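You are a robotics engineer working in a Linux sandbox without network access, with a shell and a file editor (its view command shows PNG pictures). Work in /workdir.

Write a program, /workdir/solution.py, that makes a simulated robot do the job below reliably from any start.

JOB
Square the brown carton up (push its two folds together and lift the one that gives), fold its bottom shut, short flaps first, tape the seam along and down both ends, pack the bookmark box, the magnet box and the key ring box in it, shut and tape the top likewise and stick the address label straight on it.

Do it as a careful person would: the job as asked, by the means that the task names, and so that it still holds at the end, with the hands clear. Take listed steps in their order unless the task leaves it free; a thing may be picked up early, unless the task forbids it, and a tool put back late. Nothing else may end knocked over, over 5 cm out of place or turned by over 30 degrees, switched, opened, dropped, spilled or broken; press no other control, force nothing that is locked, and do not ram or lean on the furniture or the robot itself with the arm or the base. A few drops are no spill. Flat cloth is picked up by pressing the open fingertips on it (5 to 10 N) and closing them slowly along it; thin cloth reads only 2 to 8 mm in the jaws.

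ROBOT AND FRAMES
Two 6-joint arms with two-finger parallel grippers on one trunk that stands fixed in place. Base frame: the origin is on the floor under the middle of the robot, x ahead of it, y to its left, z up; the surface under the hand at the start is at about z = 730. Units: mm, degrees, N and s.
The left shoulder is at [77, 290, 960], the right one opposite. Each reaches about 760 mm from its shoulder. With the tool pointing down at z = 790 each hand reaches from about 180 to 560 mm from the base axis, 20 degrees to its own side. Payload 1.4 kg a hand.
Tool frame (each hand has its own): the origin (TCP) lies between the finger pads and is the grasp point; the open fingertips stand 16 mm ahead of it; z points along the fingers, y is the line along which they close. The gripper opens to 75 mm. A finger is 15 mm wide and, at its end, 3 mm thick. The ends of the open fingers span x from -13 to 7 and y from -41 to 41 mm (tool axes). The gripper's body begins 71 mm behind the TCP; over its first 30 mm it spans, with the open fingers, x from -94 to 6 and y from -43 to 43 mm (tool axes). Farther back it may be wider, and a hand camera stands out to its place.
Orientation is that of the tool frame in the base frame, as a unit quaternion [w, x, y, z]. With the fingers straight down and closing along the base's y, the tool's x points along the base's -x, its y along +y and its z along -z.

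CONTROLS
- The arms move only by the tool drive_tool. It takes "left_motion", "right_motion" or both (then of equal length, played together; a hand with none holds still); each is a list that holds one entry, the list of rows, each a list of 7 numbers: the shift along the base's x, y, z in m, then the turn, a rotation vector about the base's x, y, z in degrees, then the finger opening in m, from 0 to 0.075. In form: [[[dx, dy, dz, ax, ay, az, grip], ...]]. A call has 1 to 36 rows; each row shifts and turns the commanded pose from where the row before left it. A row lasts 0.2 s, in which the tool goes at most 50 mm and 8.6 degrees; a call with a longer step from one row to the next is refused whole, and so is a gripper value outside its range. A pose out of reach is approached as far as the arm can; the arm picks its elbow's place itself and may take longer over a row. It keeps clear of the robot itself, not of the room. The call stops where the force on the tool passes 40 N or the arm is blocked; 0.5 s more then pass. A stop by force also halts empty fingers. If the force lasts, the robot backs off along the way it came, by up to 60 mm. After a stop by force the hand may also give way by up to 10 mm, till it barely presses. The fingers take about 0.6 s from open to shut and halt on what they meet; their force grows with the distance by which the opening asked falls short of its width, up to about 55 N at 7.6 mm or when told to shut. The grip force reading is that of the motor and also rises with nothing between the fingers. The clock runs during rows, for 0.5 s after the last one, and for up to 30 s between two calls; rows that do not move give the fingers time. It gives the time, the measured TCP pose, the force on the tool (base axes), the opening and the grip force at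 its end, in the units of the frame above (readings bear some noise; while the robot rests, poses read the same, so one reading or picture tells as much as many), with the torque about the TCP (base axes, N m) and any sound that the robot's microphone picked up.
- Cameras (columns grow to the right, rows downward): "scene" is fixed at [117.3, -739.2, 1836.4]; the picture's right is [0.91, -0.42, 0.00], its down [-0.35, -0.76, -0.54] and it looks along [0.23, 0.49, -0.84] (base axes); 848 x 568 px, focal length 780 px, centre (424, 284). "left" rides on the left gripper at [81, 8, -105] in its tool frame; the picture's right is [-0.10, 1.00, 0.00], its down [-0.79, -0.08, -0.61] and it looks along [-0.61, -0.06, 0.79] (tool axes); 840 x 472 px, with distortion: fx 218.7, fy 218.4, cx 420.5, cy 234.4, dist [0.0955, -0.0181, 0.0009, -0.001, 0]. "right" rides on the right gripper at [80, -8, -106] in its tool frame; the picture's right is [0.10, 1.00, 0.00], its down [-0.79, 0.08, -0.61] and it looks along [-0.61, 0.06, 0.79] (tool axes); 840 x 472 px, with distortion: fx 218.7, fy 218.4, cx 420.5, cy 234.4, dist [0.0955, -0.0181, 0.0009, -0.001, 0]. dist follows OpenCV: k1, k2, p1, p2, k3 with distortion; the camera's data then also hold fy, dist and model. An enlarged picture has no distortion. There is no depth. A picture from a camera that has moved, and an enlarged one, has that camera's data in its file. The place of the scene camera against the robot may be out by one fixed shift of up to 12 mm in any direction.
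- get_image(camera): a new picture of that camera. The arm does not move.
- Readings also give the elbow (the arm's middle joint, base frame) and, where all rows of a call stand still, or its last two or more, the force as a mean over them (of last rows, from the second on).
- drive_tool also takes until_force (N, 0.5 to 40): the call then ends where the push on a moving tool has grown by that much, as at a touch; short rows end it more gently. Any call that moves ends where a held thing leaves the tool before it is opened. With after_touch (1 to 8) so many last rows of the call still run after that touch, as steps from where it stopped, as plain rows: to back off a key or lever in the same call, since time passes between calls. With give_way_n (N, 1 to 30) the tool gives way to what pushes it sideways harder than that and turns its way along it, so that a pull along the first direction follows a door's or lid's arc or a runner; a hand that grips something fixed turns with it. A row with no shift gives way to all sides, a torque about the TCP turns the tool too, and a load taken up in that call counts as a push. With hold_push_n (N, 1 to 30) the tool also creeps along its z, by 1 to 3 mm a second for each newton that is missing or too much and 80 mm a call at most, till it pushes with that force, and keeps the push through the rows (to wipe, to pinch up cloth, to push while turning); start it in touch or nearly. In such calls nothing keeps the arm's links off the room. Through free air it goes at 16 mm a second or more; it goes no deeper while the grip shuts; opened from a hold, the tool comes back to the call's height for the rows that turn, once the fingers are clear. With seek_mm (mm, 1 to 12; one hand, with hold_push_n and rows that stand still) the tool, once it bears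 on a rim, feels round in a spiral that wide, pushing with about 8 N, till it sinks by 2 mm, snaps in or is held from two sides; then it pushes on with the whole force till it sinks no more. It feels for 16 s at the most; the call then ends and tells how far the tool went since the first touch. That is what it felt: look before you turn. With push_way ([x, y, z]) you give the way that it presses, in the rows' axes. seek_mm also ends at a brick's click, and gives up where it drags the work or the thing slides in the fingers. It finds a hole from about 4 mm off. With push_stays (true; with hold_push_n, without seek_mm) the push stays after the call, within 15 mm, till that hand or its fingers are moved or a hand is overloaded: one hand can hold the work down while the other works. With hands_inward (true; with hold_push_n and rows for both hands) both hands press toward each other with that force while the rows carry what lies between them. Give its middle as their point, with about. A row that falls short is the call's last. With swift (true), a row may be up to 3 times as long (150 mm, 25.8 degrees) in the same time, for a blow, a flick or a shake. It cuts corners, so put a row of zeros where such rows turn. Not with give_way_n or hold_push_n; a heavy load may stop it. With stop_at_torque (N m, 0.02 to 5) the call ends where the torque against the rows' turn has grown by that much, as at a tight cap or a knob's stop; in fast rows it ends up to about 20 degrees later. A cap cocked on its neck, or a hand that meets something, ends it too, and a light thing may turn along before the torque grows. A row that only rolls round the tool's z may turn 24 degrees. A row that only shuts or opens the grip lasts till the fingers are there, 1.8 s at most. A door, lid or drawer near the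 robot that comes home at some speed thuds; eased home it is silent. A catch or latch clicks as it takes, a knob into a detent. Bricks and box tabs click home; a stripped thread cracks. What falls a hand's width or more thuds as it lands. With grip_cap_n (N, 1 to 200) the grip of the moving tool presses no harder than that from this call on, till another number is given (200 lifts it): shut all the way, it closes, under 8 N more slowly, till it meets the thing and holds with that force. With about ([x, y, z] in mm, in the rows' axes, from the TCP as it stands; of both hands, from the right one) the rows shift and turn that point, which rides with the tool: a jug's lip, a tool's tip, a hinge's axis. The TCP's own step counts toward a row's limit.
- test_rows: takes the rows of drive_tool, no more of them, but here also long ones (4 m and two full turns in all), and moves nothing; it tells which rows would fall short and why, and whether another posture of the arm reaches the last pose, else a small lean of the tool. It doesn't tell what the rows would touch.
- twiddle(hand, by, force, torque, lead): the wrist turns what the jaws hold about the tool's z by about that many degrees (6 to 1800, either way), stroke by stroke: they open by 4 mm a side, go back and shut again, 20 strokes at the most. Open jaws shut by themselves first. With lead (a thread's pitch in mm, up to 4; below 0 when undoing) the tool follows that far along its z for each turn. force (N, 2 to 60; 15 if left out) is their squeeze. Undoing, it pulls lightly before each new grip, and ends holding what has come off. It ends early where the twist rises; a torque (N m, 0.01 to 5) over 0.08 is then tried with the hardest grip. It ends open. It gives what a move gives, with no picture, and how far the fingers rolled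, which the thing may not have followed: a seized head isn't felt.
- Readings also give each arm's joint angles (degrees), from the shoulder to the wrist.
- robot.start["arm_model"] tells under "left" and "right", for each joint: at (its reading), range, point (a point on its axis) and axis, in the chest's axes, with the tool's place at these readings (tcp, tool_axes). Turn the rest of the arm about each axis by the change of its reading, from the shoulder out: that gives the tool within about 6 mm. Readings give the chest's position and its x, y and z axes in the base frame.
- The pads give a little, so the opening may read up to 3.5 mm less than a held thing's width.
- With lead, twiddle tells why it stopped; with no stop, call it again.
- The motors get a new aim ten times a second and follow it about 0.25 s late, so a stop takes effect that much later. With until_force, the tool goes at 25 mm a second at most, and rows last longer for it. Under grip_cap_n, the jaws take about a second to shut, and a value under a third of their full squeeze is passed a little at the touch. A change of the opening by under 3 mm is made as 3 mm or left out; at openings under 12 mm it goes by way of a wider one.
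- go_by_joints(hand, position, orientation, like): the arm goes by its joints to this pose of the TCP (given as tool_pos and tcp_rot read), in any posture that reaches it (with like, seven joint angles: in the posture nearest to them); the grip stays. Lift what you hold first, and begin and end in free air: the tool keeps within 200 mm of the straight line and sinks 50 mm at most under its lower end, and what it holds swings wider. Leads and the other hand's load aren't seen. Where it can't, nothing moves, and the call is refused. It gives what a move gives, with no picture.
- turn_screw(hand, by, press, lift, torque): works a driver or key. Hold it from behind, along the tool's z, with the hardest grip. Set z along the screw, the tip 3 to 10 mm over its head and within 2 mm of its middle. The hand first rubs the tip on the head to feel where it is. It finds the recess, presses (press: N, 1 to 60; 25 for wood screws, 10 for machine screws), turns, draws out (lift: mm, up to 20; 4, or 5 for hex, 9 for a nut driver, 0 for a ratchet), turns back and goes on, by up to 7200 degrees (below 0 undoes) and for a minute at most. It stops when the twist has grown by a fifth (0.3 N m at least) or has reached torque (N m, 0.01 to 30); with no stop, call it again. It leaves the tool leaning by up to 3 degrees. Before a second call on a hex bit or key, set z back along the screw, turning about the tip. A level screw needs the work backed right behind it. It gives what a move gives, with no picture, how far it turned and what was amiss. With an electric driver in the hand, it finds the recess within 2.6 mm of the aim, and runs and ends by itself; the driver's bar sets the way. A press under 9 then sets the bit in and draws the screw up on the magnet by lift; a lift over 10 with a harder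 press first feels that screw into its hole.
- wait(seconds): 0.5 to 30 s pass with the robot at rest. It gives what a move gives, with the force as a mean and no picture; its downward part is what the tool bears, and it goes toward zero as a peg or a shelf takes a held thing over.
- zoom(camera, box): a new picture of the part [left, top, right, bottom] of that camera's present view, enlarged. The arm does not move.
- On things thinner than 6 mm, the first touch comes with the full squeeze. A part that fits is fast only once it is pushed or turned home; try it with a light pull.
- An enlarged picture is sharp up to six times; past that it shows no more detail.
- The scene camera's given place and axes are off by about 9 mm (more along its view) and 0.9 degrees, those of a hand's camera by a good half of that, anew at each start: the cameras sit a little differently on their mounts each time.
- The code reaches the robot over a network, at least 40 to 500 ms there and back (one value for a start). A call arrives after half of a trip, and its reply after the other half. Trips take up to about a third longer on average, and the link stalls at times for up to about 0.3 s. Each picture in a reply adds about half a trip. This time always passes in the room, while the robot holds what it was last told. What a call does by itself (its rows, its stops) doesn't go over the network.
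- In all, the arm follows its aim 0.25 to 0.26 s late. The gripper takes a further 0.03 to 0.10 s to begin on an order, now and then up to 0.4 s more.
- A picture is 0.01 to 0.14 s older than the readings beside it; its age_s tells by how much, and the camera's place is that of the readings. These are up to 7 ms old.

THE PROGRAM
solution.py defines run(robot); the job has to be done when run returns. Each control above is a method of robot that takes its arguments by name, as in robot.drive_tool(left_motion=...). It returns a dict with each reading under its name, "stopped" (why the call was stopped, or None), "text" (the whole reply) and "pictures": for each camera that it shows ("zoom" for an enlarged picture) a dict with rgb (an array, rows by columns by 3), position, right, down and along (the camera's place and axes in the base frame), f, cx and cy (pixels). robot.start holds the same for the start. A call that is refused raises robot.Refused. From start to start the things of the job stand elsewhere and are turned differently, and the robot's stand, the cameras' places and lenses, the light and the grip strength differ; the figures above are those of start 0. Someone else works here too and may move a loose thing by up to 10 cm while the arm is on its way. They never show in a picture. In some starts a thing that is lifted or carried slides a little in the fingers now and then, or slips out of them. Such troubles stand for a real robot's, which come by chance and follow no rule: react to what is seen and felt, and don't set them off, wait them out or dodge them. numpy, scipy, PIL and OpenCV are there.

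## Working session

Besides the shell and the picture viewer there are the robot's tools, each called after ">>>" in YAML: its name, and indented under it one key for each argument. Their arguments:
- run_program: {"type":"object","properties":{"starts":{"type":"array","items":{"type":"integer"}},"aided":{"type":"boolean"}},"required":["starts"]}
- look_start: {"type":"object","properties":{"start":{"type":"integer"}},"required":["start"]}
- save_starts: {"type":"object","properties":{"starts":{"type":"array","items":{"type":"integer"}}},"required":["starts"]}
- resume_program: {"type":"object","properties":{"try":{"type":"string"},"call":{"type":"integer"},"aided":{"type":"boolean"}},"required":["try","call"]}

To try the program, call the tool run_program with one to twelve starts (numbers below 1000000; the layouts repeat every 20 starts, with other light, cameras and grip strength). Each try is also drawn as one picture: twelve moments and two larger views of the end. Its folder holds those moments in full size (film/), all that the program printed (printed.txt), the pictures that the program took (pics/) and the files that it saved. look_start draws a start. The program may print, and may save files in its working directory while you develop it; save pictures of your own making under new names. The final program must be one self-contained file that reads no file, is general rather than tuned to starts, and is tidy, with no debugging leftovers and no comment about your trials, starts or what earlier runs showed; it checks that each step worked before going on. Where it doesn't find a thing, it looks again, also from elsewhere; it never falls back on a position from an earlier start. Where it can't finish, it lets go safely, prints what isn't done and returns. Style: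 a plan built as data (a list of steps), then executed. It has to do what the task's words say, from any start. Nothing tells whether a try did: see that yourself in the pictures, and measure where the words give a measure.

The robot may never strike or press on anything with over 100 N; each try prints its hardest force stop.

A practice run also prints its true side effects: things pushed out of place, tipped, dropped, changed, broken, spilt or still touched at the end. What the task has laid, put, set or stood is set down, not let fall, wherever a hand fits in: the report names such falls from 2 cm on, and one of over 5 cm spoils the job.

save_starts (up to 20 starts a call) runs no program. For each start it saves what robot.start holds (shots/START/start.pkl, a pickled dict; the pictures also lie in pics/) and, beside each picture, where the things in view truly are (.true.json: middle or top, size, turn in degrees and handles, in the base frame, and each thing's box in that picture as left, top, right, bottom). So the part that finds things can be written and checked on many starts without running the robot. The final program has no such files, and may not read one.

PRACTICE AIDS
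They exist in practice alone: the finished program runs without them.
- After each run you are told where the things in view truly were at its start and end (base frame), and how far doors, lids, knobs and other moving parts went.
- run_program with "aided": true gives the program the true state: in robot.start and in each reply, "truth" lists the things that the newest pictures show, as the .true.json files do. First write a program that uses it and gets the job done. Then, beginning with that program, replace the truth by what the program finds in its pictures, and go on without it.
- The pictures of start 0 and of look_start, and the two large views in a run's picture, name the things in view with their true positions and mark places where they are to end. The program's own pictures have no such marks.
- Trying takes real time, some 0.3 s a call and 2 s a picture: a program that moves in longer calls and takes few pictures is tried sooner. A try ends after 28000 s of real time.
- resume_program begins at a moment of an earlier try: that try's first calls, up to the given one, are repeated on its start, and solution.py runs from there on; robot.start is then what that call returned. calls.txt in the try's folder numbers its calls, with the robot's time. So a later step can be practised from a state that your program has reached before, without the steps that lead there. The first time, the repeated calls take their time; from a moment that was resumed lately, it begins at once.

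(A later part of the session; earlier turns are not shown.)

>>> run_program:
  starts: [41,47,49,53,55,56,57,58]
  aided: true

```text
start 41: the program ran to its end; ended at 1659 s after 879 calls; force stops 0; side effects: none; picture: runs/100_start41/film.png
truly, at the start (base frame, mm): brown carton middle [322.0, -190.0, 732.0], turned -129.0 degrees; bookmark box middle [321.0, 203.0, 742.0], turned 0.0 degrees; brown carton inside top [287.0, -163.0, 813.0], turned -129.0 degrees; magnet box middle [349.0, 119.0, 746.0], turned -173.0 degrees; key ring box middle [222.0, 60.0, 744.0], turned 163.0 degrees; address label middle [516.0, 87.0, 805.0], turned -108.0 degrees; brown carton left wall middle [341.0, -167.0, 738.0], turned to 2.0 degrees (shut 90.0, open 0.0); brown carton left bottom flap middle [272.0, -112.0, 738.0], turned to 0.0 degrees (shut 90.0, open 0.0); brown carton front bottom flap middle [250.0, -133.0, 732.0], turned to 0.0 degrees (shut 90.0, open 0.0); brown carton left top flap middle [409.0, -222.0, 738.0], turned to 0.0 degrees (shut 90.0, open 0.0); brown carton front top flap middle [393.0, -248.0, 732.0], turned to 0.0 degrees (shut 90.0, open 0.0); brown carton back wall middle [222.0, -315.0, 741.0], turned to 178.0 degrees (shut 90.0, open 0.0); brown carton back bottom flap middle [151.0, -258.0, 741.0], turned to 0.0 degrees (shut 90.0, open 0.0); label feeder middle [540.0, 79.0, 767.0], turned -108.0 degrees; brown carton right wall middle [203.0, -339.0, 735.0], turned to 2.0 degrees (shut 90.0, open 0.0); brown carton back top flap middle [293.0, -372.0, 741.0], turned to 0.0 degrees (shut 90.0, open 0.0)
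truly, at the end (base frame, mm): address label middle [383.0, -190.0, 835.0], turned -151.0 degrees; teal tape gun middle [363.0, -615.0, 759.0], turned 12.0 degrees; chipboard gift tag middle [190.0, 590.0, 761.0], turned -7.0 degrees; brown carton right wall middle [407.0, -303.0, 782.0], turned to 87.8 degrees (shut 90.0, open 0.0); brown carton right top flap middle [386.0, -268.0, 829.0], turned to 90.0 degrees (shut 90.0, open 0.0); kitchen scale tare button middle [215.0, 674.0, 779.0], slid to -0.0 (shut 0.0, open 2.0); chipboard gift tag middle [20.0, 590.0, 761.0], turned 6.0 degrees; brown carton back top flap middle [318.0, -228.0, 833.0], turned to 90.2 degrees (shut 90.0, open 0.0); brown carton back wall middle [283.0, -248.0, 782.0], turned to 92.2 degrees (shut 90.0, open 0.0); kitchen scale middle [160.0, 760.0, 769.0], turned 0.0 degrees; brown carton front top flap middle [387.0, -183.0, 833.0], turned to 90.3 degrees (shut 90.0, open 0.0); leaflet middle [601.0, -248.0, 863.0], turned -92.0 degrees; rubber stamp middle [-110.0, 585.0, 797.0], turned 0.0 degrees; ink pad middle [-100.0, 720.0, 768.0], turned 90.0 degrees
truly, parts that move: brown carton left wall turns from 90 (shut) to 0 (open) degrees: 2 at the start, 2 to 122.1 on the way, 87.8 at the end; brown carton left bottom flap turns from 90 (shut) to 0 (open) degrees: 0 at the start, 0 to 133.4 on the way, 89.7 at the end; brown carton front bottom flap turns from 90 (shut) to 0 (open) degrees: 0 at the start, -1.5 to 90.3 on the way, 90 at the end; brown carton left top flap turns from 90 (shut) to 0 (open) degrees: 0 at the start, -1.4 to 131.4 on the way, 90 at the end; brown carton front top flap turns from 90 (shut) to 0 (open) degrees: 0 at the start, -1 to 90.3 on the way, 90.3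 at the end; brown carton back wall turns from 90 (shut) to 0 (open) degrees: 178 at the start, 57.9 to 178 on the way, 92.2 at the end; brown carton back bottom flap turns from 90 (shut) to 0 (open) degrees: 0 at the start, -8.3 to 90.3 on the way, 90 at the end; brown carton right wall turns from 90 (shut) to 0 (open) degrees: 2 at the start, 2 to 122.1 on the way, 87.8 at the end

start 47: the program ran to its end; ended at 1610 s after 794 calls; force stops 0; side effects: none; picture: runs/100_start47/film.png
truly, at the start (base frame, mm): brown carton middle [443.0, -89.0, 732.0], turned -87.0 degrees; bookmark box middle [459.0, 279.0, 742.0], turned 51.0 degrees; brown carton inside top [399.0, -92.0, 813.0], turned -87.0 degrees; magnet box middle [523.0, 127.0, 746.0], turned 24.0 degrees; key ring box middle [373.0, 126.0, 744.0], turned -145.0 degrees; address label middle [695.0, 114.0, 805.0], turned -94.0 degrees; brown carton back bottom flap middle [361.0, -254.0, 741.0], turned to 0.0 degrees (shut 90.0, open 0.0); brown carton front bottom flap middle [352.0, -94.0, 732.0], turned to 0.0 degrees (shut 90.0, open 0.0); brown carton left bottom flap middle [354.0, -64.0, 738.0], turned to 0.0 degrees (shut 90.0, open 0.0); brown carton back wall middle [452.0, -249.0, 741.0], turned to 178.0 degrees (shut 90.0, open 0.0); brown carton right bottom flap middle [367.0, -284.0, 735.0], turned to -0.0 degrees (shut 90.0, open 0.0); brown carton left wall middle [441.0, -59.0, 738.0], turned to 2.0 degrees (shut 90.0, open 0.0); brown carton right wall middle [454.0, -279.0, 735.0], turned to 2.0 degrees (shut 90.0, open 0.0); brown carton back top flap middle [544.0, -243.0, 741.0], turned to 0.0 degrees (shut 90.0, open 0.0); brown carton front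 top flap middle [534.0, -84.0, 732.0], turned to 0.0 degrees (shut 90.0, open 0.0); brown carton left top flap middle [529.0, -54.0, 738.0], turned to 0.0 degrees (shut 90.0, open 0.0)
truly, at the end (base frame, mm): brown carton middle [478.0, -45.0, 782.0], turned -44.0 degrees; address label middle [453.0, -84.0, 835.0], turned -132.0 degrees; teal tape gun middle [448.0, -503.0, 759.0], turned 4.0 degrees; brown carton right top flap middle [473.0, -157.0, 829.0], turned to 90.0 degrees (shut 90.0, open 0.0); brown carton back top flap middle [397.0, -138.0, 833.0], turned to 90.2 degrees (shut 90.0, open 0.0); brown carton back wall middle [368.0, -167.0, 782.0], turned to 92.2 degrees (shut 90.0, open 0.0); brown carton right wall middle [503.0, -184.0, 782.0], turned to 87.8 degrees (shut 90.0, open 0.0); brown carton front top flap middle [449.0, -75.0, 833.0], turned to 90.3 degrees (shut 90.0, open 0.0); brown carton left top flap middle [373.0, -56.0, 829.0], turned to 90.0 degrees (shut 90.0, open 0.0)
truly, parts that move: brown carton back bottom flap turns from 90 (shut) to 0 (open) degrees: 0 at the start, -8 to 90.3 on the way, 90 at the end; brown carton front bottom flap turns from 90 (shut) to 0 (open) degrees: 0 at the start, -1.5 to 90.3 on the way, 90 at the end; brown carton left bottom flap turns from 90 (shut) to 0 (open) degrees: 0 at the start, -0.2 to 135.6 on the way, 89.7 at the end; brown carton back wall turns from 90 (shut) to 0 (open) degrees: 178 at the start, 49.9 to 178 on the way, 92.2 at the end; brown carton right bottom flap turns from 90 (shut) to 0 (open) degrees: -0 at the start, -0.1 to 136.7 on the way, 89.7 at the end; brown carton left wall turns from 90 (shut) to 0 (open) degrees: 2 at the start, 2 to 130.1 on the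 way, 87.8 at the end; brown carton right wall turns from 90 (shut) to 0 (open) degrees: 2 at the start, 2 to 130.1 on the way, 87.8 at the end; brown carton back top flap turns from 90 (shut) to 0 (open) degrees: 0 at the start, -7.6 to 90.3 on the way, 90.2 at the end

start 49: the program ran to its end; ended at 1541 s after 804 calls; force stops 0; side effects: none; picture: runs/100_start49/film.png
truly, at the start (base frame, mm): brown carton middle [399.0, -212.0, 732.0], turned -83.0 degrees; bookmark box middle [338.0, 107.0, 742.0], turned -168.0 degrees; brown carton inside top [355.0, -217.0, 813.0], turned -83.0 degrees; magnet box middle [382.0, -41.0, 746.0], turned 1.0 degrees; key ring box middle [235.0, -62.0, 744.0], turned 22.0 degrees; address label middle [558.0, 3.0, 805.0], turned -88.0 degrees; chipboard gift tag middle [240.0, 540.0, 761.0], turned -7.0 degrees; brown carton left bottom flap middle [309.0, -192.0, 738.0], turned to 0.0 degrees (shut 90.0, open 0.0); brown carton front bottom flap middle [309.0, -223.0, 732.0], turned to 0.0 degrees (shut 90.0, open 0.0); brown carton back bottom flap middle [328.0, -381.0, 741.0], turned to 0.0 degrees (shut 90.0, open 0.0); kitchen scale tare button middle [265.0, 624.0, 779.0], slid to -0.0 (shut 0.0, open 2.0); brown carton left wall middle [396.0, -182.0, 738.0], turned to 2.0 degrees (shut 90.0, open 0.0); brown carton back wall middle [419.0, -370.0, 741.0], turned to 178.0 degrees (shut 90.0, open 0.0); brown carton left top flap middle [483.0, -171.0, 738.0], turned to 0.0 degrees (shut 90.0, open 0.0); brown carton front top flap middle [490.0, -201.0, 732.0], turned to 0.0 degrees (shut 90.0, open 0.0); brown carton back top flap middle [509.0, -359.0, 741.0], turned to 0.0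 degrees (shut 90.0, open 0.0)
truly, at the end (base frame, mm): brown carton middle [450.0, -93.0, 782.0], turned -46.0 degrees; address label middle [426.0, -128.0, 835.0], turned -138.0 degrees; teal tape gun middle [360.0, -606.0, 759.0], turned -7.0 degrees; brown carton back wall middle [335.0, -210.0, 782.0], turned to 91.5 degrees (shut 90.0, open 0.0); brown carton back top flap middle [364.0, -182.0, 833.0], turned to 90.2 degrees (shut 90.0, open 0.0)
truly, parts that move: brown carton left bottom flap turns from 90 (shut) to 0 (open) degrees: 0 at the start, -0.2 to 134.1 on the way, 89.7 at the end; brown carton front bottom flap turns from 90 (shut) to 0 (open) degrees: 0 at the start, -1.3 to 90.3 on the way, 90 at the end; brown carton back bottom flap turns from 90 (shut) to 0 (open) degrees: 0 at the start, -10.5 to 90.3 on the way, 90 at the end; kitchen scale tare button slides from 0 (shut) to 2 (open) mm: -0 at the start, -0 to -0 on the way, -0 at the end; brown carton left wall turns from 90 (shut) to 0 (open) degrees: 2 at the start, 2 to 131.4 on the way, 88.5 at the end; brown carton back wall turns from 90 (shut) to 0 (open) degrees: 178 at the start, 48.6 to 178 on the way, 91.5 at the end; brown carton left top flap turns from 90 (shut) to 0 (open) degrees: 0 at the start, -1 to 133.4 on the way, 90 at the end; brown carton front top flap turns from 90 (shut) to 0 (open) degrees: 0 at the start, -1.7 to 90.3 on the way, 90.3 at the end

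start 53: the program ran to its end; ended at 1487 s after 920 calls; force stops 0; side effects: none; picture: runs/100_start53/film.png
truly, at the start (base frame, mm): brown carton middle [468.0, -160.0, 732.0], turned -92.0 degrees; bookmark box middle [372.0, 143.0, 742.0], turned 117.0 degrees; brown carton inside top [423.0, -159.0, 813.0], turned -92.0 degrees; magnet box middle [497.0, 58.0, 746.0], turned -57.0 degrees; key ring box middle [341.0, -5.0, 744.0], turned -145.0 degrees; address label middle [607.0, 124.0, 805.0], turned -86.0 degrees; chipboard gift tag middle [340.0, 590.0, 761.0], turned -7.0 degrees; kitchen scale tare button middle [365.0, 674.0, 779.0], slid to -0.0 (shut 0.0, open 2.0); brown carton left bottom flap middle [382.0, -127.0, 738.0], turned to 0.0 degrees (shut 90.0, open 0.0); brown carton front bottom flap middle [377.0, -157.0, 732.0], turned to 0.0 degrees (shut 90.0, open 0.0); chipboard gift tag middle [170.0, 590.0, 761.0], turned 6.0 degrees; brown carton back bottom flap middle [371.0, -317.0, 741.0], turned to 0.0 degrees (shut 90.0, open 0.0); brown carton left wall middle [469.0, -130.0, 738.0], turned to 2.0 degrees (shut 90.0, open 0.0); brown carton right bottom flap middle [374.0, -347.0, 735.0], turned to -0.0 degrees (shut 90.0, open 0.0); kitchen scale middle [310.0, 760.0, 769.0], turned 0.0 degrees; brown carton back wall middle [462.0, -320.0, 741.0], turned to 178.0 degrees (shut 90.0, open 0.0)
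truly, at the end (base frame, mm): brown carton middle [465.0, -37.0, 782.0], turned -43.0 degrees; address label middle [436.0, -69.0, 835.0], turned -134.0 degrees; teal tape gun middle [516.0, -584.0, 759.0], turned 3.0 degrees; chipboard gift tag middle [170.0, 590.0, 761.0], turned 6.0 degrees; chipboard gift tag middle [340.0, 590.0, 761.0], turned -7.0 degrees; kitchen scale tare button middle [365.0, 674.0, 779.0], slid to -0.0 (shut 0.0, open 2.0); ink pad middle [50.0, 720.0, 768.0], turned 90.0 degrees; kitchen scale middle [310.0, 760.0, 769.0], turned 0.0 degrees; brown carton right wall middle [490.0, -173.0, 782.0], turned to 90.3 degrees (shut 90.0, open 0.0); brown carton right top flap middle [461.0, -144.0, 829.0], turned to 90.0 degrees (shut 90.0, open 0.0); brown carton back wall middle [352.0, -155.0, 782.0], turned to 89.7 degrees (shut 90.0, open 0.0); brown carton back top flap middle [380.0, -125.0, 833.0], turned to 90.2 degrees (shut 90.0, open 0.0)
truly, parts that move: kitchen scale tare button slides from 0 (shut) to 2 (open) mm: -0 at the start, -0 to -0 on the way, -0 at the end; brown carton left bottom flap turns from 90 (shut) to 0 (open) degrees: 0 at the start, -0.1 to 134.3 on the way, 89.7 at the end; brown carton front bottom flap turns from 90 (shut) to 0 (open) degrees: 0 at the start, -1.4 to 90.3 on the way, 90 at the end; brown carton back bottom flap turns from 90 (shut) to 0 (open) degrees: 0 at the start, -11.2 to 90.3 on the way, 90 at the end; brown carton left wall turns from 90 (shut) to 0 (open) degrees: 2 at the start, 2 to 131.6 on the way, 90.3 at the end; brown carton right bottom flap turns from 90 (shut) to 0 (open) degrees: -0 at the start, -0.4 to 139.3 on the way, 89.7 at the end; brown carton back wall turns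 from 90 (shut) to 0 (open) degrees: 178 at the start, 48.4 to 178 on the way, 89.7 at the end; brown carton right wall turns from 90 (shut) to 0 (open) degrees: 2 at the start, 2 to 131.6 on the way, 90.3 at the end

start 55: the program ran to its end; ended at 226 s after 112 calls; force stops 0; side effects: none; picture: runs/100_start55/film.png
truly, at the start (base frame, mm): brown carton middle [500.0, -220.0, 732.0], turned -90.0 degrees; bookmark box middle [479.0, 127.0, 742.0], turned 170.0 degrees; brown carton inside top [455.0, -220.0, 813.0], turned -90.0 degrees; magnet box middle [533.0, -39.0, 746.0], turned -101.0 degrees; key ring box middle [432.0, 20.0, 744.0], turned 178.0 degrees; address label middle [675.0, 20.0, 805.0], turned -90.0 degrees; chipboard gift tag middle [390.0, 540.0, 761.0], turned -7.0 degrees; brown carton back bottom flap middle [409.0, -380.0, 741.0], turned to 0.0 degrees (shut 90.0, open 0.0); kitchen scale tare button middle [415.0, 624.0, 779.0], slid to -0.0 (shut 0.0, open 2.0); brown carton front bottom flap middle [409.0, -220.0, 732.0], turned to 0.0 degrees (shut 90.0, open 0.0); brown carton left bottom flap middle [413.0, -190.0, 738.0], turned to 0.0 degrees (shut 90.0, open 0.0); chipboard gift tag middle [220.0, 540.0, 761.0], turned 6.0 degrees; brown carton back wall middle [500.0, -380.0, 741.0], turned to 178.0 degrees (shut 90.0, open 0.0); brown carton left wall middle [500.0, -190.0, 738.0], turned to 2.0 degrees (shut 90.0, open 0.0); kitchen scale middle [360.0, 710.0, 769.0], turned 0.0 degrees; brown carton back top flap middle [591.0, -380.0, 741.0], turned to 0.0 degrees (shut 90.0, open 0.0)
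truly, at the end (base frame, mm): brown carton middle [500.0, -220.0, 732.0], turned -90.0 degrees; bookmark box middle [479.0, 127.0, 742.0], turned 170.0 degrees; brown carton inside top [455.0, -220.0, 813.0], turned -90.0 degrees; magnet box middle [652.0, 162.0, 746.0], turned -1.0 degrees; key ring box middle [329.0, 158.0, 744.0], turned -90.0 degrees; address label middle [675.0, 20.0, 805.0], turned -90.0 degrees; teal tape gun middle [534.0, -626.0, 759.0], turned 10.0 degrees; brown carton right wall middle [500.0, -410.0, 735.0], turned to 2.0 degrees (shut 90.0, open 0.0); brown carton right bottom flap middle [413.0, -410.0, 735.0], turned to -0.0 degrees (shut 90.0, open 0.0); brown carton back wall middle [500.0, -380.0, 741.0], turned to 178.0 degrees (shut 90.0, open 0.0); brown carton right top flap middle [587.0, -410.0, 735.0], turned to -0.0 degrees (shut 90.0, open 0.0); brown carton back bottom flap middle [409.0, -380.0, 741.0], turned to 0.0 degrees (shut 90.0, open 0.0); brown carton back top flap middle [591.0, -380.0, 741.0], turned to 0.0 degrees (shut 90.0, open 0.0); ink pad middle [100.0, 670.0, 768.0], turned 90.0 degrees; brown carton front bottom flap middle [409.0, -220.0, 732.0], turned to 0.0 degrees (shut 90.0, open 0.0)
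truly, parts that move: brown carton back bottom flap turns from 90 (shut) to 0 (open) degrees: 0 at the start, 0 to 0 on the way, 0 at the end; kitchen scale tare button slides from 0 (shut) to 2 (open) mm: -0 at the start, -0 to -0 on the way, -0 at the end; brown carton front bottom flap turns from 90 (shut) to 0 (open) degrees: 0 at the start, 0 to 0 on the way, 0 at the end; brown carton left bottom flap turns from 90 (shut) to 0 (open) degrees: 0 at the start, 0 to 0 on the way, 0 at the end; brown carton back wall turns from 90 (shut) to 0 (open) degrees: 178 at the start, 178 to 178 on the way, 178 at the end; brown carton left wall turns from 90 (shut) to 0 (open) degrees: 2 at the start, 2 to 2 on the way, 2 at the end; brown carton back top flap turns from 90 (shut) to 0 (open) degrees: 0 at the start, 0 to 0 on the way, 0 at the end; brown carton front top flap turns from 90 (shut) to 0 (open) degrees: 0 at the start, 0 to 0 on the way, 0 at the end

start 56: the program ran to its end; ended at 1608 s after 852 calls; force stops 0; side effects: none; picture: runs/100_start56/film.png
truly, at the start (base frame, mm): bookmark box middle [480.0, 97.0, 742.0], turned 80.0 degrees; brown carton inside top [337.0, -253.0, 813.0], turned -85.0 degrees; magnet box middle [557.0, -94.0, 746.0], turned -72.0 degrees; key ring box middle [381.0, -82.0, 744.0], turned -164.0 degrees; address label middle [592.0, 67.0, 805.0], turned -69.0 degrees; chipboard gift tag middle [290.0, 540.0, 761.0], turned -7.0 degrees; kitchen scale tare button middle [315.0, 624.0, 779.0], slid to -0.0 (shut 0.0, open 2.0); brown carton left bottom flap middle [292.0, -227.0, 738.0], turned to 0.0 degrees (shut 90.0, open 0.0); brown carton left wall middle [379.0, -219.0, 738.0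], turned to 2.0 degrees (shut 90.0, open 0.0); brown carton front bottom flap middle [291.0, -258.0, 732.0], turned to 0.0 degrees (shut 90.0, open 0.0); brown carton left top flap middle [466.0, -211.0, 738.0], turned to 0.0 degrees (shut 90.0, open 0.0); brown carton front top flap middle [473.0, -241.0, 732.0], turned to 0.0 degrees (shut 90.0, open 0.0); brown carton back bottom flap middle [306.0, -417.0, 741.0], turned to 0.0 degrees (shut 90.0, open 0.0); brown carton back wall middle [397.0, -408.0, 741.0], turned to 178.0 degrees (shut 90.0, open 0.0); kitchen scale middle [260.0, 710.0, 769.0], turned 0.0 degrees; brown carton right bottom flap middle [313.0, -447.0, 735.0], turned to -0.0 degrees (shut 90.0, open 0.0)
truly, at the end (base frame, mm): brown carton middle [470.0, -93.0, 782.0], turned -43.0 degrees; address label middle [439.0, -127.0, 835.0], turned -136.0 degrees; teal tape gun middle [471.0, -606.0, 759.0], turned 11.0 degrees; chipboard gift tag middle [290.0, 540.0, 761.0], turned -7.0 degrees; kitchen scale tare button middle [315.0, 624.0, 779.0], slid to -0.0 (shut 0.0, open 2.0); kitchen scale middle [260.0, 710.0, 769.0], turned 0.0 degrees; brown carton right top flap middle [467.0, -203.0, 829.0], turned to 90.0 degrees (shut 90.0, open 0.0); brown carton right wall middle [498.0, -230.0, 782.0], turned to 88.7 degrees (shut 90.0, open 0.0); brown carton back wall middle [361.0, -215.0, 782.0], turned to 91.3 degrees (shut 90.0, open 0.0); brown carton back top flap middle [389.0, -185.0, 833.0], turned to 90.2 degrees (shut 90.0, open 0.0)
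truly, parts that move: kitchen scale tare button slides from 0 (shut) to 2 (open) mm: -0 at the start, -0 to -0 on the way, -0 at the end; brown carton left bottom flap turns from 90 (shut) to 0 (open) degrees: 0 at the start, 0 to 132.6 on the way, 89.7 at the end; brown carton left wall turns from 90 (shut) to 0 (open) degrees: 2 at the start, 2 to 131.4 on the way, 88.7 at the end; brown carton front bottom flap turns from 90 (shut) to 0 (open) degrees: 0 at the start, -0.7 to 90.3 on the way, 90 at the end; brown carton left top flap turns from 90 (shut) to 0 (open) degrees: 0 at the start, -0.3 to 133.5 on the way, 90 at the end; brown carton front top flap turns from 90 (shut) to 0 (open) degrees: 0 at the start, -2.8 to 90.3 on the way, 90.2 at the end; brown carton back bottom flap turns from 90 (shut) to 0 (open) degrees: 0 at the start, -10.2 to 90.3 on the way, 90 at the end; brown carton back wall turns from 90 (shut) to 0 (open) degrees: 178 at the start, 48.6 to 178 on the way, 91.3 at the end

start 57: the program ran to its end; ended at 1441 s after 881 calls; force stops 0; side effects: none; picture: runs/100_start57/film.png
truly, at the start (base frame, mm): brown carton middle [469.0, -199.0, 732.0], turned -77.0 degrees; bookmark box middle [562.0, 94.0, 742.0], turned 78.0 degrees; brown carton inside top [426.0, -209.0, 813.0], turned -77.0 degrees; magnet box middle [446.0, 3.0, 746.0], turned -178.0 degrees; key ring box middle [364.0, 123.0, 744.0], turned 138.0 degrees; address label middle [676.0, 40.0, 805.0], turned -53.0 degrees; brown carton left bottom flap middle [377.0, -190.0, 738.0], turned to 0.0 degrees (shut 90.0, open 0.0); brown carton front bottom flap middle [380.0, -220.0, 732.0], turned to 0.0 degrees (shut 90.0, open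 0.0); chipboard gift tag middle [340.0, 590.0, 761.0], turned -7.0 degrees; brown carton left wall middle [462.0, -170.0, 738.0], turned to 2.0 degrees (shut 90.0, open 0.0); chipboard gift tag middle [170.0, 590.0, 761.0], turned 6.0 degrees; kitchen scale tare button middle [365.0, 674.0, 779.0], slid to -0.0 (shut 0.0, open 2.0); brown carton back bottom flap middle [416.0, -376.0, 741.0], turned to 0.0 degrees (shut 90.0, open 0.0); brown carton left top flap middle [548.0, -150.0, 738.0], turned to 0.0 degrees (shut 90.0, open 0.0); brown carton front top flap middle [558.0, -179.0, 732.0], turned to 0.0 degrees (shut 90.0, open 0.0); brown carton right bottom flap middle [426.0, -404.0, 735.0], turned to -0.0 degrees (shut 90.0, open 0.0)
truly, at the end (base frame, mm): brown carton middle [358.0, -174.0, 782.0], turned -16.0 degrees; address label middle [360.0, -221.0, 835.0], turned -105.0 degrees; teal tape gun middle [460.0, -585.0, 759.0], turned 17.0 degrees; brown carton back top flap middle [328.0, -293.0, 833.0], turned to 90.1 degrees (shut 90.0, open 0.0); brown carton back wall middle [317.0, -332.0, 783.0], turned to 91.5 degrees (shut 90.0, open 0.0); brown carton right top flap middle [406.0, -273.0, 829.0], turned to 89.9 degrees (shut 90.0, open 0.0); brown carton right wall middle [445.0, -283.0, 782.0], turned to 88.5 degrees (shut 90.0, open 0.0); brown carton back bottom flap middle [328.0, -293.0, 732.0], turned to 89.9 degrees (shut 90.0, open 0.0); brown carton front top flap middle [347.0, -213.0, 833.0], turned to 90.1 degrees (shut 90.0, open 0.0); brown carton left top flap middle [269.0, -233.0, 829.0], turned to 89.9 degrees (shut 90.0, open 0.0); brown carton left wall middle [230.0, -223.0, 782.0], turned to 88.5 degrees (shut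 90.0, open 0.0); brown carton front bottom flap middle [347.0, -213.0, 732.0], turned to 90.0 degrees (shut 90.0, open 0.0)
truly, parts that move: brown carton left bottom flap turns from 90 (shut) to 0 (open) degrees: 0 at the start, 0 to 138.5 on the way, 89.7 at the end; brown carton front bottom flap turns from 90 (shut) to 0 (open) degrees: 0 at the start, -1.4 to 90.3 on the way, 90 at the end; brown carton left wall turns from 90 (shut) to 0 (open) degrees: 2 at the start, 2 to 130.6 on the way, 88.5 at the end; kitchen scale tare button slides from 0 (shut) to 2 (open) mm: -0 at the start, -0 to -0 on the way, -0 at the end; brown carton back bottom flap turns from 90 (shut) to 0 (open) degrees: 0 at the start, -10.5 to 90.3 on the way, 89.9 at the end; brown carton left top flap turns from 90 (shut) to 0 (open) degrees: 0 at the start, 0 to 132.2 on the way, 89.9 at the end; brown carton front top flap turns from 90 (shut) to 0 (open) degrees: 0 at the start, -1.5 to 90.3 on the way, 90.1 at the end; brown carton right bottom flap turns from 90 (shut) to 0 (open) degrees: -0 at the start, -0 to 136.1 on the way, 89.7 at the end

start 58: the program ran to its end; ended at 1557 s after 919 calls; force stops 0; side effects: none; picture: runs/100_start58/film.png
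truly, at the start (base frame, mm): bookmark box middle [264.0, 142.0, 742.0], turned -30.0 degrees; brown carton inside top [285.0, -271.0, 813.0], turned -84.0 degrees; magnet box middle [403.0, -23.0, 746.0], turned 31.0 degrees; key ring box middle [253.0, -82.0, 744.0], turned 53.0 degrees; address label middle [554.0, -7.0, 805.0], turned -65.0 degrees; brown carton left wall middle [326.0, -237.0, 738.0], turned to 2.0 degrees (shut 90.0, open 0.0); brown carton back wall middle [345.0, -426.0, 741.0], turned to 178.0 degrees (shut 90.0, open 0.0); brown carton front bottom flap middle [238.0, -276.0, 732.0], turned to 0.0 degrees (shut 90.0, open 0.0); brown carton left bottom flap middle [239.0, -245.0, 738.0], turned to 0.0 degrees (shut 90.0, open 0.0); brown carton back bottom flap middle [254.0, -435.0, 741.0], turned to 0.0 degrees (shut 90.0, open 0.0); chipboard gift tag middle [240.0, 540.0, 761.0], turned -7.0 degrees; brown carton front top flap middle [420.0, -257.0, 732.0], turned to 0.0 degrees (shut 90.0, open 0.0); brown carton left top flap middle [413.0, -228.0, 738.0], turned to 0.0 degrees (shut 90.0, open 0.0); brown carton right wall middle [348.0, -456.0, 735.0], turned to 2.0 degrees (shut 90.0, open 0.0); brown carton back top flap middle [436.0, -417.0, 741.0], turned to 0.0 degrees (shut 90.0, open 0.0); brown carton right bottom flap middle [261.0, -464.0, 735.0], turned to -0.0 degrees (shut 90.0, open 0.0)
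truly, at the end (base frame, mm): brown carton middle [461.0, -207.0, 782.0], turned -43.0 degrees; address label middle [431.0, -244.0, 835.0], turned -134.0 degrees; teal tape gun middle [377.0, -627.0, 759.0], turned 3.0 degrees; brown carton back top flap middle [380.0, -299.0, 833.0], turned to 90.2 degrees (shut 90.0, open 0.0); brown carton back wall middle [352.0, -329.0, 782.0], turned to 91.8 degrees (shut 90.0, open 0.0); brown carton right top flap middle [457.0, -318.0, 829.0], turned to 90.0 degrees (shut 90.0, open 0.0); brown carton right wall middle [488.0, -345.0, 782.0], turned to 88.2 degrees (shut 90.0, open 0.0); brown carton front top flap middle [433.0, -236.0, 833.0], turned to 90.3 degrees (shut 90.0, open 0.0); brown carton left top flap middle [355.0, -218.0, 829.0], turned to 90.0 degrees (shut 90.0, open 0.0); leaflet middle [651.0, -356.0, 863.0], turned -93.0 degrees; brown carton left wall middle [325.0, -191.0, 782.0], turned to 88.2 degrees (shut 90.0, open 0.0)
truly, parts that move: brown carton left wall turns from 90 (shut) to 0 (open) degrees: 2 at the start, 2 to 129.9 on the way, 88.2 at the end; brown carton back wall turns from 90 (shut) to 0 (open) degrees: 178 at the start, 50.1 to 178 on the way, 91.8 at the end; brown carton front bottom flap turns from 90 (shut) to 0 (open) degrees: 0 at the start, -2.2 to 90.3 on the way, 90 at the end; brown carton left bottom flap turns from 90 (shut) to 0 (open) degrees: 0 at the start, 0 to 132 on the way, 89.7 at the end; brown carton back bottom flap turns from 90 (shut) to 0 (open) degrees: 0 at the start, -9.4 to 90.3 on the way, 90 at the end; brown carton front top flap turns from 90 (shut) to 0 (open) degrees: 0 at the start, -0.4 to 90.3 on the way, 90.3 at the end; brown carton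 left top flap turns from 90 (shut) to 0 (open) degrees: 0 at the start, -0.4 to 133.2 on the way, 90 at the end; brown carton right wall turns from 90 (shut) to 0 (open) degrees: 2 at the start, 2 to 129.9 on the way, 88.2 at the end
```

```bash
cd /workdir/dev; ./S 100; tail -30 ../runs/100_start55/log.txt | cut -c1-220
```

```text
100_start41: last step 24 done cpu 157 rej 7
    About to square the carton up: the carton has moved.
100_start47: last step 24 done cpu 100 rej 2
    Trying to pack the bookmark box: the fingers met something beside the bookmark box.
    Trying to pack the magnet box: stopped in row 5 (right hand): the held thing left the tool.
    Trying to fold the top's long flaps: the near flap is not between the fingers.
100_start49: last step 24 done cpu 113 rej 2
    Trying to tip it over: right hand out of reach, approached as far as the arm can: row 1 (row 1: joint 4 at its end (1 is at the shoulder).
100_start53: last step 24 done cpu 103 rej 3
    Trying to square the carton up: the carton's folds do not give.
    Trying to square the carton up: the carton's folds are not caught between the hands.
    Trying to square the carton up: the carton's folds are not caught between the hands.
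    Trying to pack the key ring box: the key ring box is not between the fingers.
    About to pack the key ring box: the key ring box has moved.
100_start55: last step 2 FAILED cpu 50 rej 0
    Trying to lay the tape gun ready: the right hand can't reach [ 475. -660.  804.].
    Trying to lay the tape gun ready: 0.0751 is not a number from 0 to 0.075.
    Trying to lay the tape gun ready: 0.0751 is not a number from 0 to 0.075.
    Trying to lay the tape gun ready: 0.0751 is not a number from 0 to 0.075.
100_start56: last step 24 done cpu 99 rej 2
    About to set the boxes aside: the magnet box has moved.
100_start57: last step 24 done cpu 106 rej 11
    Trying to set the boxes aside: the fingers met something beside the bookmark box.
    About to stick the label on: the carton has moved.
    About to stick the label on: the carton has moved.
100_start58: last step 24 done cpu 123 rej 2
    Trying to square the carton up: the carton's folds are not caught between the hands.
#88 lift_off:1832/m L[426,21,788] F[-1,1,-1] g51 
#89 move_box:1869/t L[394,82,799] F[2,-1,-1] g51 
#90 move_box:1869/t L[328,153,791] F[1,0,-1] g51 
#91 set_down:1847/m L[328,153,751] F[0,-2,1] g51 
#92 set_down:1849/m L[330,152,743] F[0,-1,1] g51 
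#93 set_down:1850/m L[330,153,737] F[-1,0,0] g51 
#94 set_down:1853/g L[331,154,736] F[0,0,1] g70 
#95 set_down:1854/m L[330,154,816] F[-1,0,0] g70 
#96 move_box:1871/g L[331,154,817] F[1,0,0] g75 
  see key p29 m1.00/384 [330,157,744] y89 err[1,-1,0] -0.6 
== 1 done call 97 cpu 3
== 2 lay the tape gun ready
#98 park:1583/t L[199,505,1023] F[0,-1,0] g75 
#99 park:1583/t L[201,503,1025] F[-1,0,0] g75 
#100 view_from:1617/t R[464,-620,963] F[-2,2,-1] g75 
  see tape p30 m0.81/1125 [525,-629,759] y9 err[-9,-3,0] -1.0 
#102 approach:1681/t R[461,-656,825] F[1,-1,1] g75 c[500,-190,738] w2 b:0,0,0,0 t:0,0,0,0
#103 approach:1681/t R[463,-655,820] F[2,-2,-1] g75 
  see tape p31 m0.92/963 [538,-632,759] y10 err[4,-6,0] -0.1 
PRINT Trying to lay the tape gun ready: the right hand can't reach [ 475. -660.  804.].
#105 free_hands:3296 c[500,-300,736] w2 b:0,0,0,0 t:0,0,0,0
PRINT Trying to lay the tape gun ready: 0.0751 is not a number from 0 to 0.075.
#106 free_hands:3296 
PRINT Trying to lay the tape gun ready: 0.0751 is not a number from 0 to 0.075.
#107 free_hands:3296 
PRINT Trying to lay the tape gun ready: 0.0751 is not a number from 0 to 0.075.
== 2 FAILED call 107 cpu 1
#108 free_hands:3296 
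PRINT Letting go: 0.0751 is not a number from 0 to 0.075.
PRINT Not done: lay the tape gun ready; square the carton up; stand it bottom up; set it square; fold the bottom's short flaps; fold the bottom's long flaps; tape the bottom; check the bottom's tape; set the carton sidew
```

```bash
cd /workdir/fin; sed -n '/^def way_out/,$p' g_clear.py | sed -n '1,400p'
```

```text
def way_out(aim):
    """Two aims that take the open hand off a thing. A finger that lies under it is drawn out first."""
    if abs(aim.rotation[2, 1]) < 0.7:
        return [aim.up(45), aim.up(80)]
    drawn = aim.moved(-45 * unit(at_height(aim.rotation[:, 2], 0)))
    return [drawn, drawn.up(70)]


def set_down(job, hand, target):
    """Lowers what the hand holds onto the target's place and lets go of it."""
    rig, arm = job.rig, job.rig[hand]
    aim = arm.cargo.aim_for(target)
    rig.move({hand: aim.up(14)}, speed=12)
    arm.correct(0.85, UP)
    rig.move({hand: aim.up(6)}, speed=4)
    rig.move({hand: aim}, speed=3, grip_cap_n=14)
    opening = min(75.0, job.loads[hand].gap + (38 if isinstance(target, Gun) else 20))
    job.leave(hand, target)
    rig.grip([hand], opening)
    rig.move(*({hand: stage} for stage in way_out(arm.aim)), loose=True)


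def put_back(job, hand):
    """Sets the hand's load down where it was taken from."""
    origin = job.loads[hand].origin
    job.rig.travel({hand: job.rig[hand].cargo.aim_for(origin).up(60)}, speed=30)
    set_down(job, hand, origin)


def move_box(job, hand, name, target, grasp):
    rig = job.rig
    job.park(OTHER[hand])
    pick_box(job, hand, name, grasp)
    there = box_aim(target, grasp._replace(lean=0))
    rig.travel({hand: there.up(55).gripping(0.0)}, speed=30)
    set_down(job, hand, target)
    rig.grip([hand], 75.0)
    if not job.glance(name, [hand]):
        job.find(name, hand)


def box_grasps(job, hand, name, box, least=2):
    """The grasps by which a hand can take a box, each with its margin."""
    grasps = ((grasp, grasp_ease(job, hand, name, box, grasp, least)) for grasp in BOX_GRASPS)
    return ((grasp, margin) for grasp, margin in grasps if margin > least)


def best_move(job, hand, name, targets, enough=12):
    """The first of the targets that a box can be moved to with ease: the target and grasp, and the margin."""
    grasps = list(itertools.islice(box_grasps(job, hand, name, job.things[name]), 30))

    def score(option, floor):
        target, (grasp, margin) = option
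        return margin if margin <= floor else min(margin, grasp_ease(job, hand, name, target, grasp._replace(lean=0), floor))

    option, margin = best(itertools.product(targets, grasps), score, min(enough, max([0] + [m for _, m in grasps])))
    return option and (option[0], option[1][0]), margin


def box_places(job, name):
    """Free places for a box left of the work, the most out of the way first."""
    box, table = job.things[name], job.things["table"]
    solids, places = job.rig.solids("table", name), []
    for x, y, yaw in itertools.product(range(30, 400, 15), range(-220, 170, 12), (0, 90, 30, -30)):
        place = box.laid(table, table.at(x, y, 0), yaw)
        local = (place.outline - table.centre) @ table.rotation
        if place.floor > TABLE_Z + 15:
            safe = local[:, 0].max() < 205 and x < 165 and local[:, 1].min() > 5 and y > 45
        else:
            safe = table.overhang(place.outline) < 12 and gaps(place.outline, stacked([table.desk()])).min() > 12
        jaws = np.array([place.at(k, side * (box.size[1] / 2 + 14), 0) for k in (-15, 15) for side in (1, -1)])
        if (safe and place.outline[:, 1].min() > WORK_EDGE + 15 and place.centre[0] > 215
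                and gaps(place.outline, solids).min() > 19 and gaps(jaws, solids).min() > 10):
            places.append((max(-y, y / 2 + 60) + 0.15 * x + 0.2 * abs(yaw), place))
    places = [place for _, place in sorted(places, key=lambda entry: entry[0])][:120]
    return [place.placed(place.centre, place.yaw + flip) for place in places for flip in (0, 180)]


def staging(job, names):
    """Moves that get these boxes out of the way one after the other, or None."""
    before, moves = dict(job.things), []
    for name in names:
        move, margin = best_move(job, LEFT, name, box_places(job, name))
        if margin < 2:
            break
        moves.append((name, *move))
        job.things[name] = move[0]
    job.things.update(before)
    return moves if len(moves) == len(names) else None


def clearing(job, names):
    """The fewest moves that get these boxes out of the way."""
    for order in (order for count in range(4) for order in itertools.permutations(BOXES, count)):
        moves = staging(job, order) if set(names) <= set(order) else None
        if moves is not None:
            return moves
    raise Trouble("there is no room to set the boxes aside")


def pass_on(job, hand, name, handy):
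    """Has a hand lay a box at a place that is handy for the other hand."""
    spots = nearest_first(both_ways(25, 5), both_ways(20, 3), (0, 25, 50))
    places = (job.things[name].laid(job.things["table"], vec(350 + x, y, 0), yaw * SIDE[hand]) for x, y, yaw in spots)
    places = list(itertools.islice((place for place in places if job.space(place, name) > 22 and handy(place)), 12))
    move, margin = best_move(job, hand, name, [place.placed(place.centre, place.yaw + flip) for place in places for flip in (0, 180)])
    if margin < 2:
        raise Trouble(f"the {name} can't be taken where it lies")
    move_box(job, hand, name, *move)


def clear_boxes(job):
    """Has the left hand set aside the boxes that lie in the carton's way. The right hand passes it those that it can't take."""
    for _ in range(3):
        in_the_way = [name for name in BOXES if job.things[name].outline[:, 1].min() < WORK_EDGE]
        near = [name for name in in_the_way if any(box_grasps(job, LEFT, name, job.things[name]))]
        for name, target, grasp in clearing(job, near):
            move_box(job, LEFT, name, target, grasp)
        for name in sorted(set(in_the_way) - set(near)):
            pass_on(job, RIGHT, name, lambda place: any(box_grasps(job, LEFT, name, place, 12)))


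# -- the tape gun

GunGrasp = namedtuple("GunGrasp", "along tilt roll lean")
GunGrasp.__doc__ = "Where along its handle the gun is taken, and the tool's tilt along it, its roll, and its lean across it."
WORKING_GRASP = GunGrasp(-38, 18, 180, 0)
FLAT_LEAN = 68  # reaches farthest, and lets the gun be turned over
GUN_GRASPS = [GunGrasp(*values, lean) for lean in (0, 22, -22, FLAT_LEAN, -FLAT_LEAN)
              for values in nearest_first((-66, -88, -110), (14, 2, 26, -10, 40, -25, -40), (0, 180))]


def gun_aim(gun, grasp):
    """The open hand round the gun's handle, with the lower finger clear of the table."""
    rotation = rz(gun.yaw) @ rx(grasp.lean) @ leaning(0, grasp.tilt, grasp.roll)
    return Aim(gun.at(grasp.along, -17, 0), rotation, 60.0).up(0.08 * abs(grasp.lean)).back(0.08 * abs(grasp.lean))


def gun_ease(job, gun, grasp, floor):
    aim = gun_aim(gun, grasp)
    return job.rig.ease([{RIGHT: stage, "at": gun} for stage in (aim, *way_out(aim))], [GUN], floor)


def pick_gun(job, grasp):
    rig = job.rig
    job.approach(GUN, {RIGHT: way_out(gun_aim(job.things[GUN], grasp))[-1].gripping(75.0)})
    aim = gun_aim(job.things[GUN], grasp)
    near, clear = ({RIGHT: stage} for stage in way_out(aim))
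    rig.move(near)
    rig.settle(RIGHT)
    if rig.move({RIGHT: aim}, speed=5, touch=7):
        rig.move(near, clear)
        raise Trouble("the fingers met something beside the tape gun's handle")
    rig.settle(RIGHT)
    rig.grip([RIGHT], 0.0)
    if not 17 < rig[RIGHT].gap() < 26 + min(20, 0.5 * abs(grasp.lean)):
        rig.grip([RIGHT], aim.grip)
        rig.move(near, clear)
        raise Trouble("the tape gun's handle is not between the fingers")
    job.take(RIGHT, GUN, rig[RIGHT].here(), 22)


def gun_move(job, targets):
    """The first of the targets that the gun can be moved to: the target, and the grasp as it is before and after."""
    gun = job.things[GUN]
    leeway = np.clip(-job.space(gun, GUN, overhang=200), 0, 12)  # where it lies against something, the fingers may touch that too
    grasps = [(grasp, leeway + gun_ease(job, gun, grasp, 2 - leeway)) for grasp in GUN_GRASPS]
    grasps = [(grasp, margin) for grasp, margin in grasps if margin > 2]
    moves = ((target, grasp, grasp._replace(lean=grasp.lean * (1 if target.face_up == gun.face_up else -1)), margin)
             for target in targets for grasp, margin in grasps if target.face_up == gun.face_up or abs(grasp.lean) == FLAT_LEAN)
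    return choose(moves, lambda move, floor: min(move[3], gun_ease(job, move[0], move[2], floor)),
                  "move the tape gun", enough=min(11, max([0] + [margin for _, margin in grasps])))[:3]


def shift_gun(job, targets):
    """Moves the gun to one of the targets: just off the table, unless it has to be turned over or to pass something."""
    rig, gun = job.rig, job.things[GUN]
    target, before, after = gun_move(job, targets)
    low = gun.face_up == target.face_up and min(job.space(stage, GUN, overhang=200) for stage in between(gun, target, 8)) > 0
    pick_gun(job, before)
    job.gun_home = job.gun_home or job.loads[RIGHT].origin
    there = gun_aim(target, after).gripping(0.0)
    if low:
        rig.move({RIGHT: rig[RIGHT].aim.up(18)}, {RIGHT: there.up(18)}, speed=10, turn=4)
    else:
        lift_off(job, RIGHT)
        rig.travel({RIGHT: there.up(75)}, speed=20)
        rig.move({RIGHT: there.up(35)}, speed=8)
        rig[RIGHT].cargo = target.seen_from(there)
    set_down(job, RIGHT, target)
    job.find(GUN, RIGHT)


def readiness(job, gun, floor=0):
    """By what margin the gun lies out of the carton's way, and so that it can be taken for taping."""
    least = min(job.space(gun, GUN, overhang=70) / 2, 12 + (GUN_EDGE - gun.outline[:, 1].max()) / 5) if gun.face_up else -100
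    for grasp in (GUN_GRASPS[0], WORKING_GRASP):
        least = min(least, gun_ease(job, gun, grasp, floor)) if least > floor else least
    return least


def stopovers(job, ready, visited):
    """Places that bring the gun nearer to lying ready: right side up, or else pointing along the arm to be turned over."""
    gun = job.things[GUN]
    for lying, stage, turn in itertools.product((ready, gun), between(gun, ready, 3)[::-1], both_ways(30, 6)):
        place = lying.placed(stage.centre, ready.yaw - turn - 90 * (not lying.face_up))
        if min(displacement(place, earlier) for earlier in visited) > 40 and job.space(place, GUN, overhang=70) > 10:
            yield place


def ready_gun(job):
    """Lays the gun ready for taping, in as many moves as that takes."""
    job.find(GUN, RIGHT)
    home, visited = job.gun_home or job.things[GUN], []
    spots = itertools.product(range(280, 480, 20), range(-700, -520, 10), (35, 45, 55))
    places = sorted((Gun(vec(x, y, home.centre[2]), rz(yaw)) for x, y, yaw in spots), key=partial(displacement, home))
    while job.gun_home is None or readiness(job, job.things[GUN]) <= 0:
        visited.append(job.things[GUN])
        if len(visited) > 5:
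            raise Trouble("the tape gun does not come to lie ready")
        ready = choose(places, partial(readiness, job), "lay the tape gun ready", enough=11.5)
        shift_gun(job, itertools.chain([ready], stopovers(job, ready, visited)))


def return_gun(job):
    job.find(GUN, RIGHT)
    shift_gun(job, [job.gun_home])
    if displacement(job.things[GUN], job.gun_home) > 25:
        raise Trouble("the tape gun is not where it was to be set down")
```

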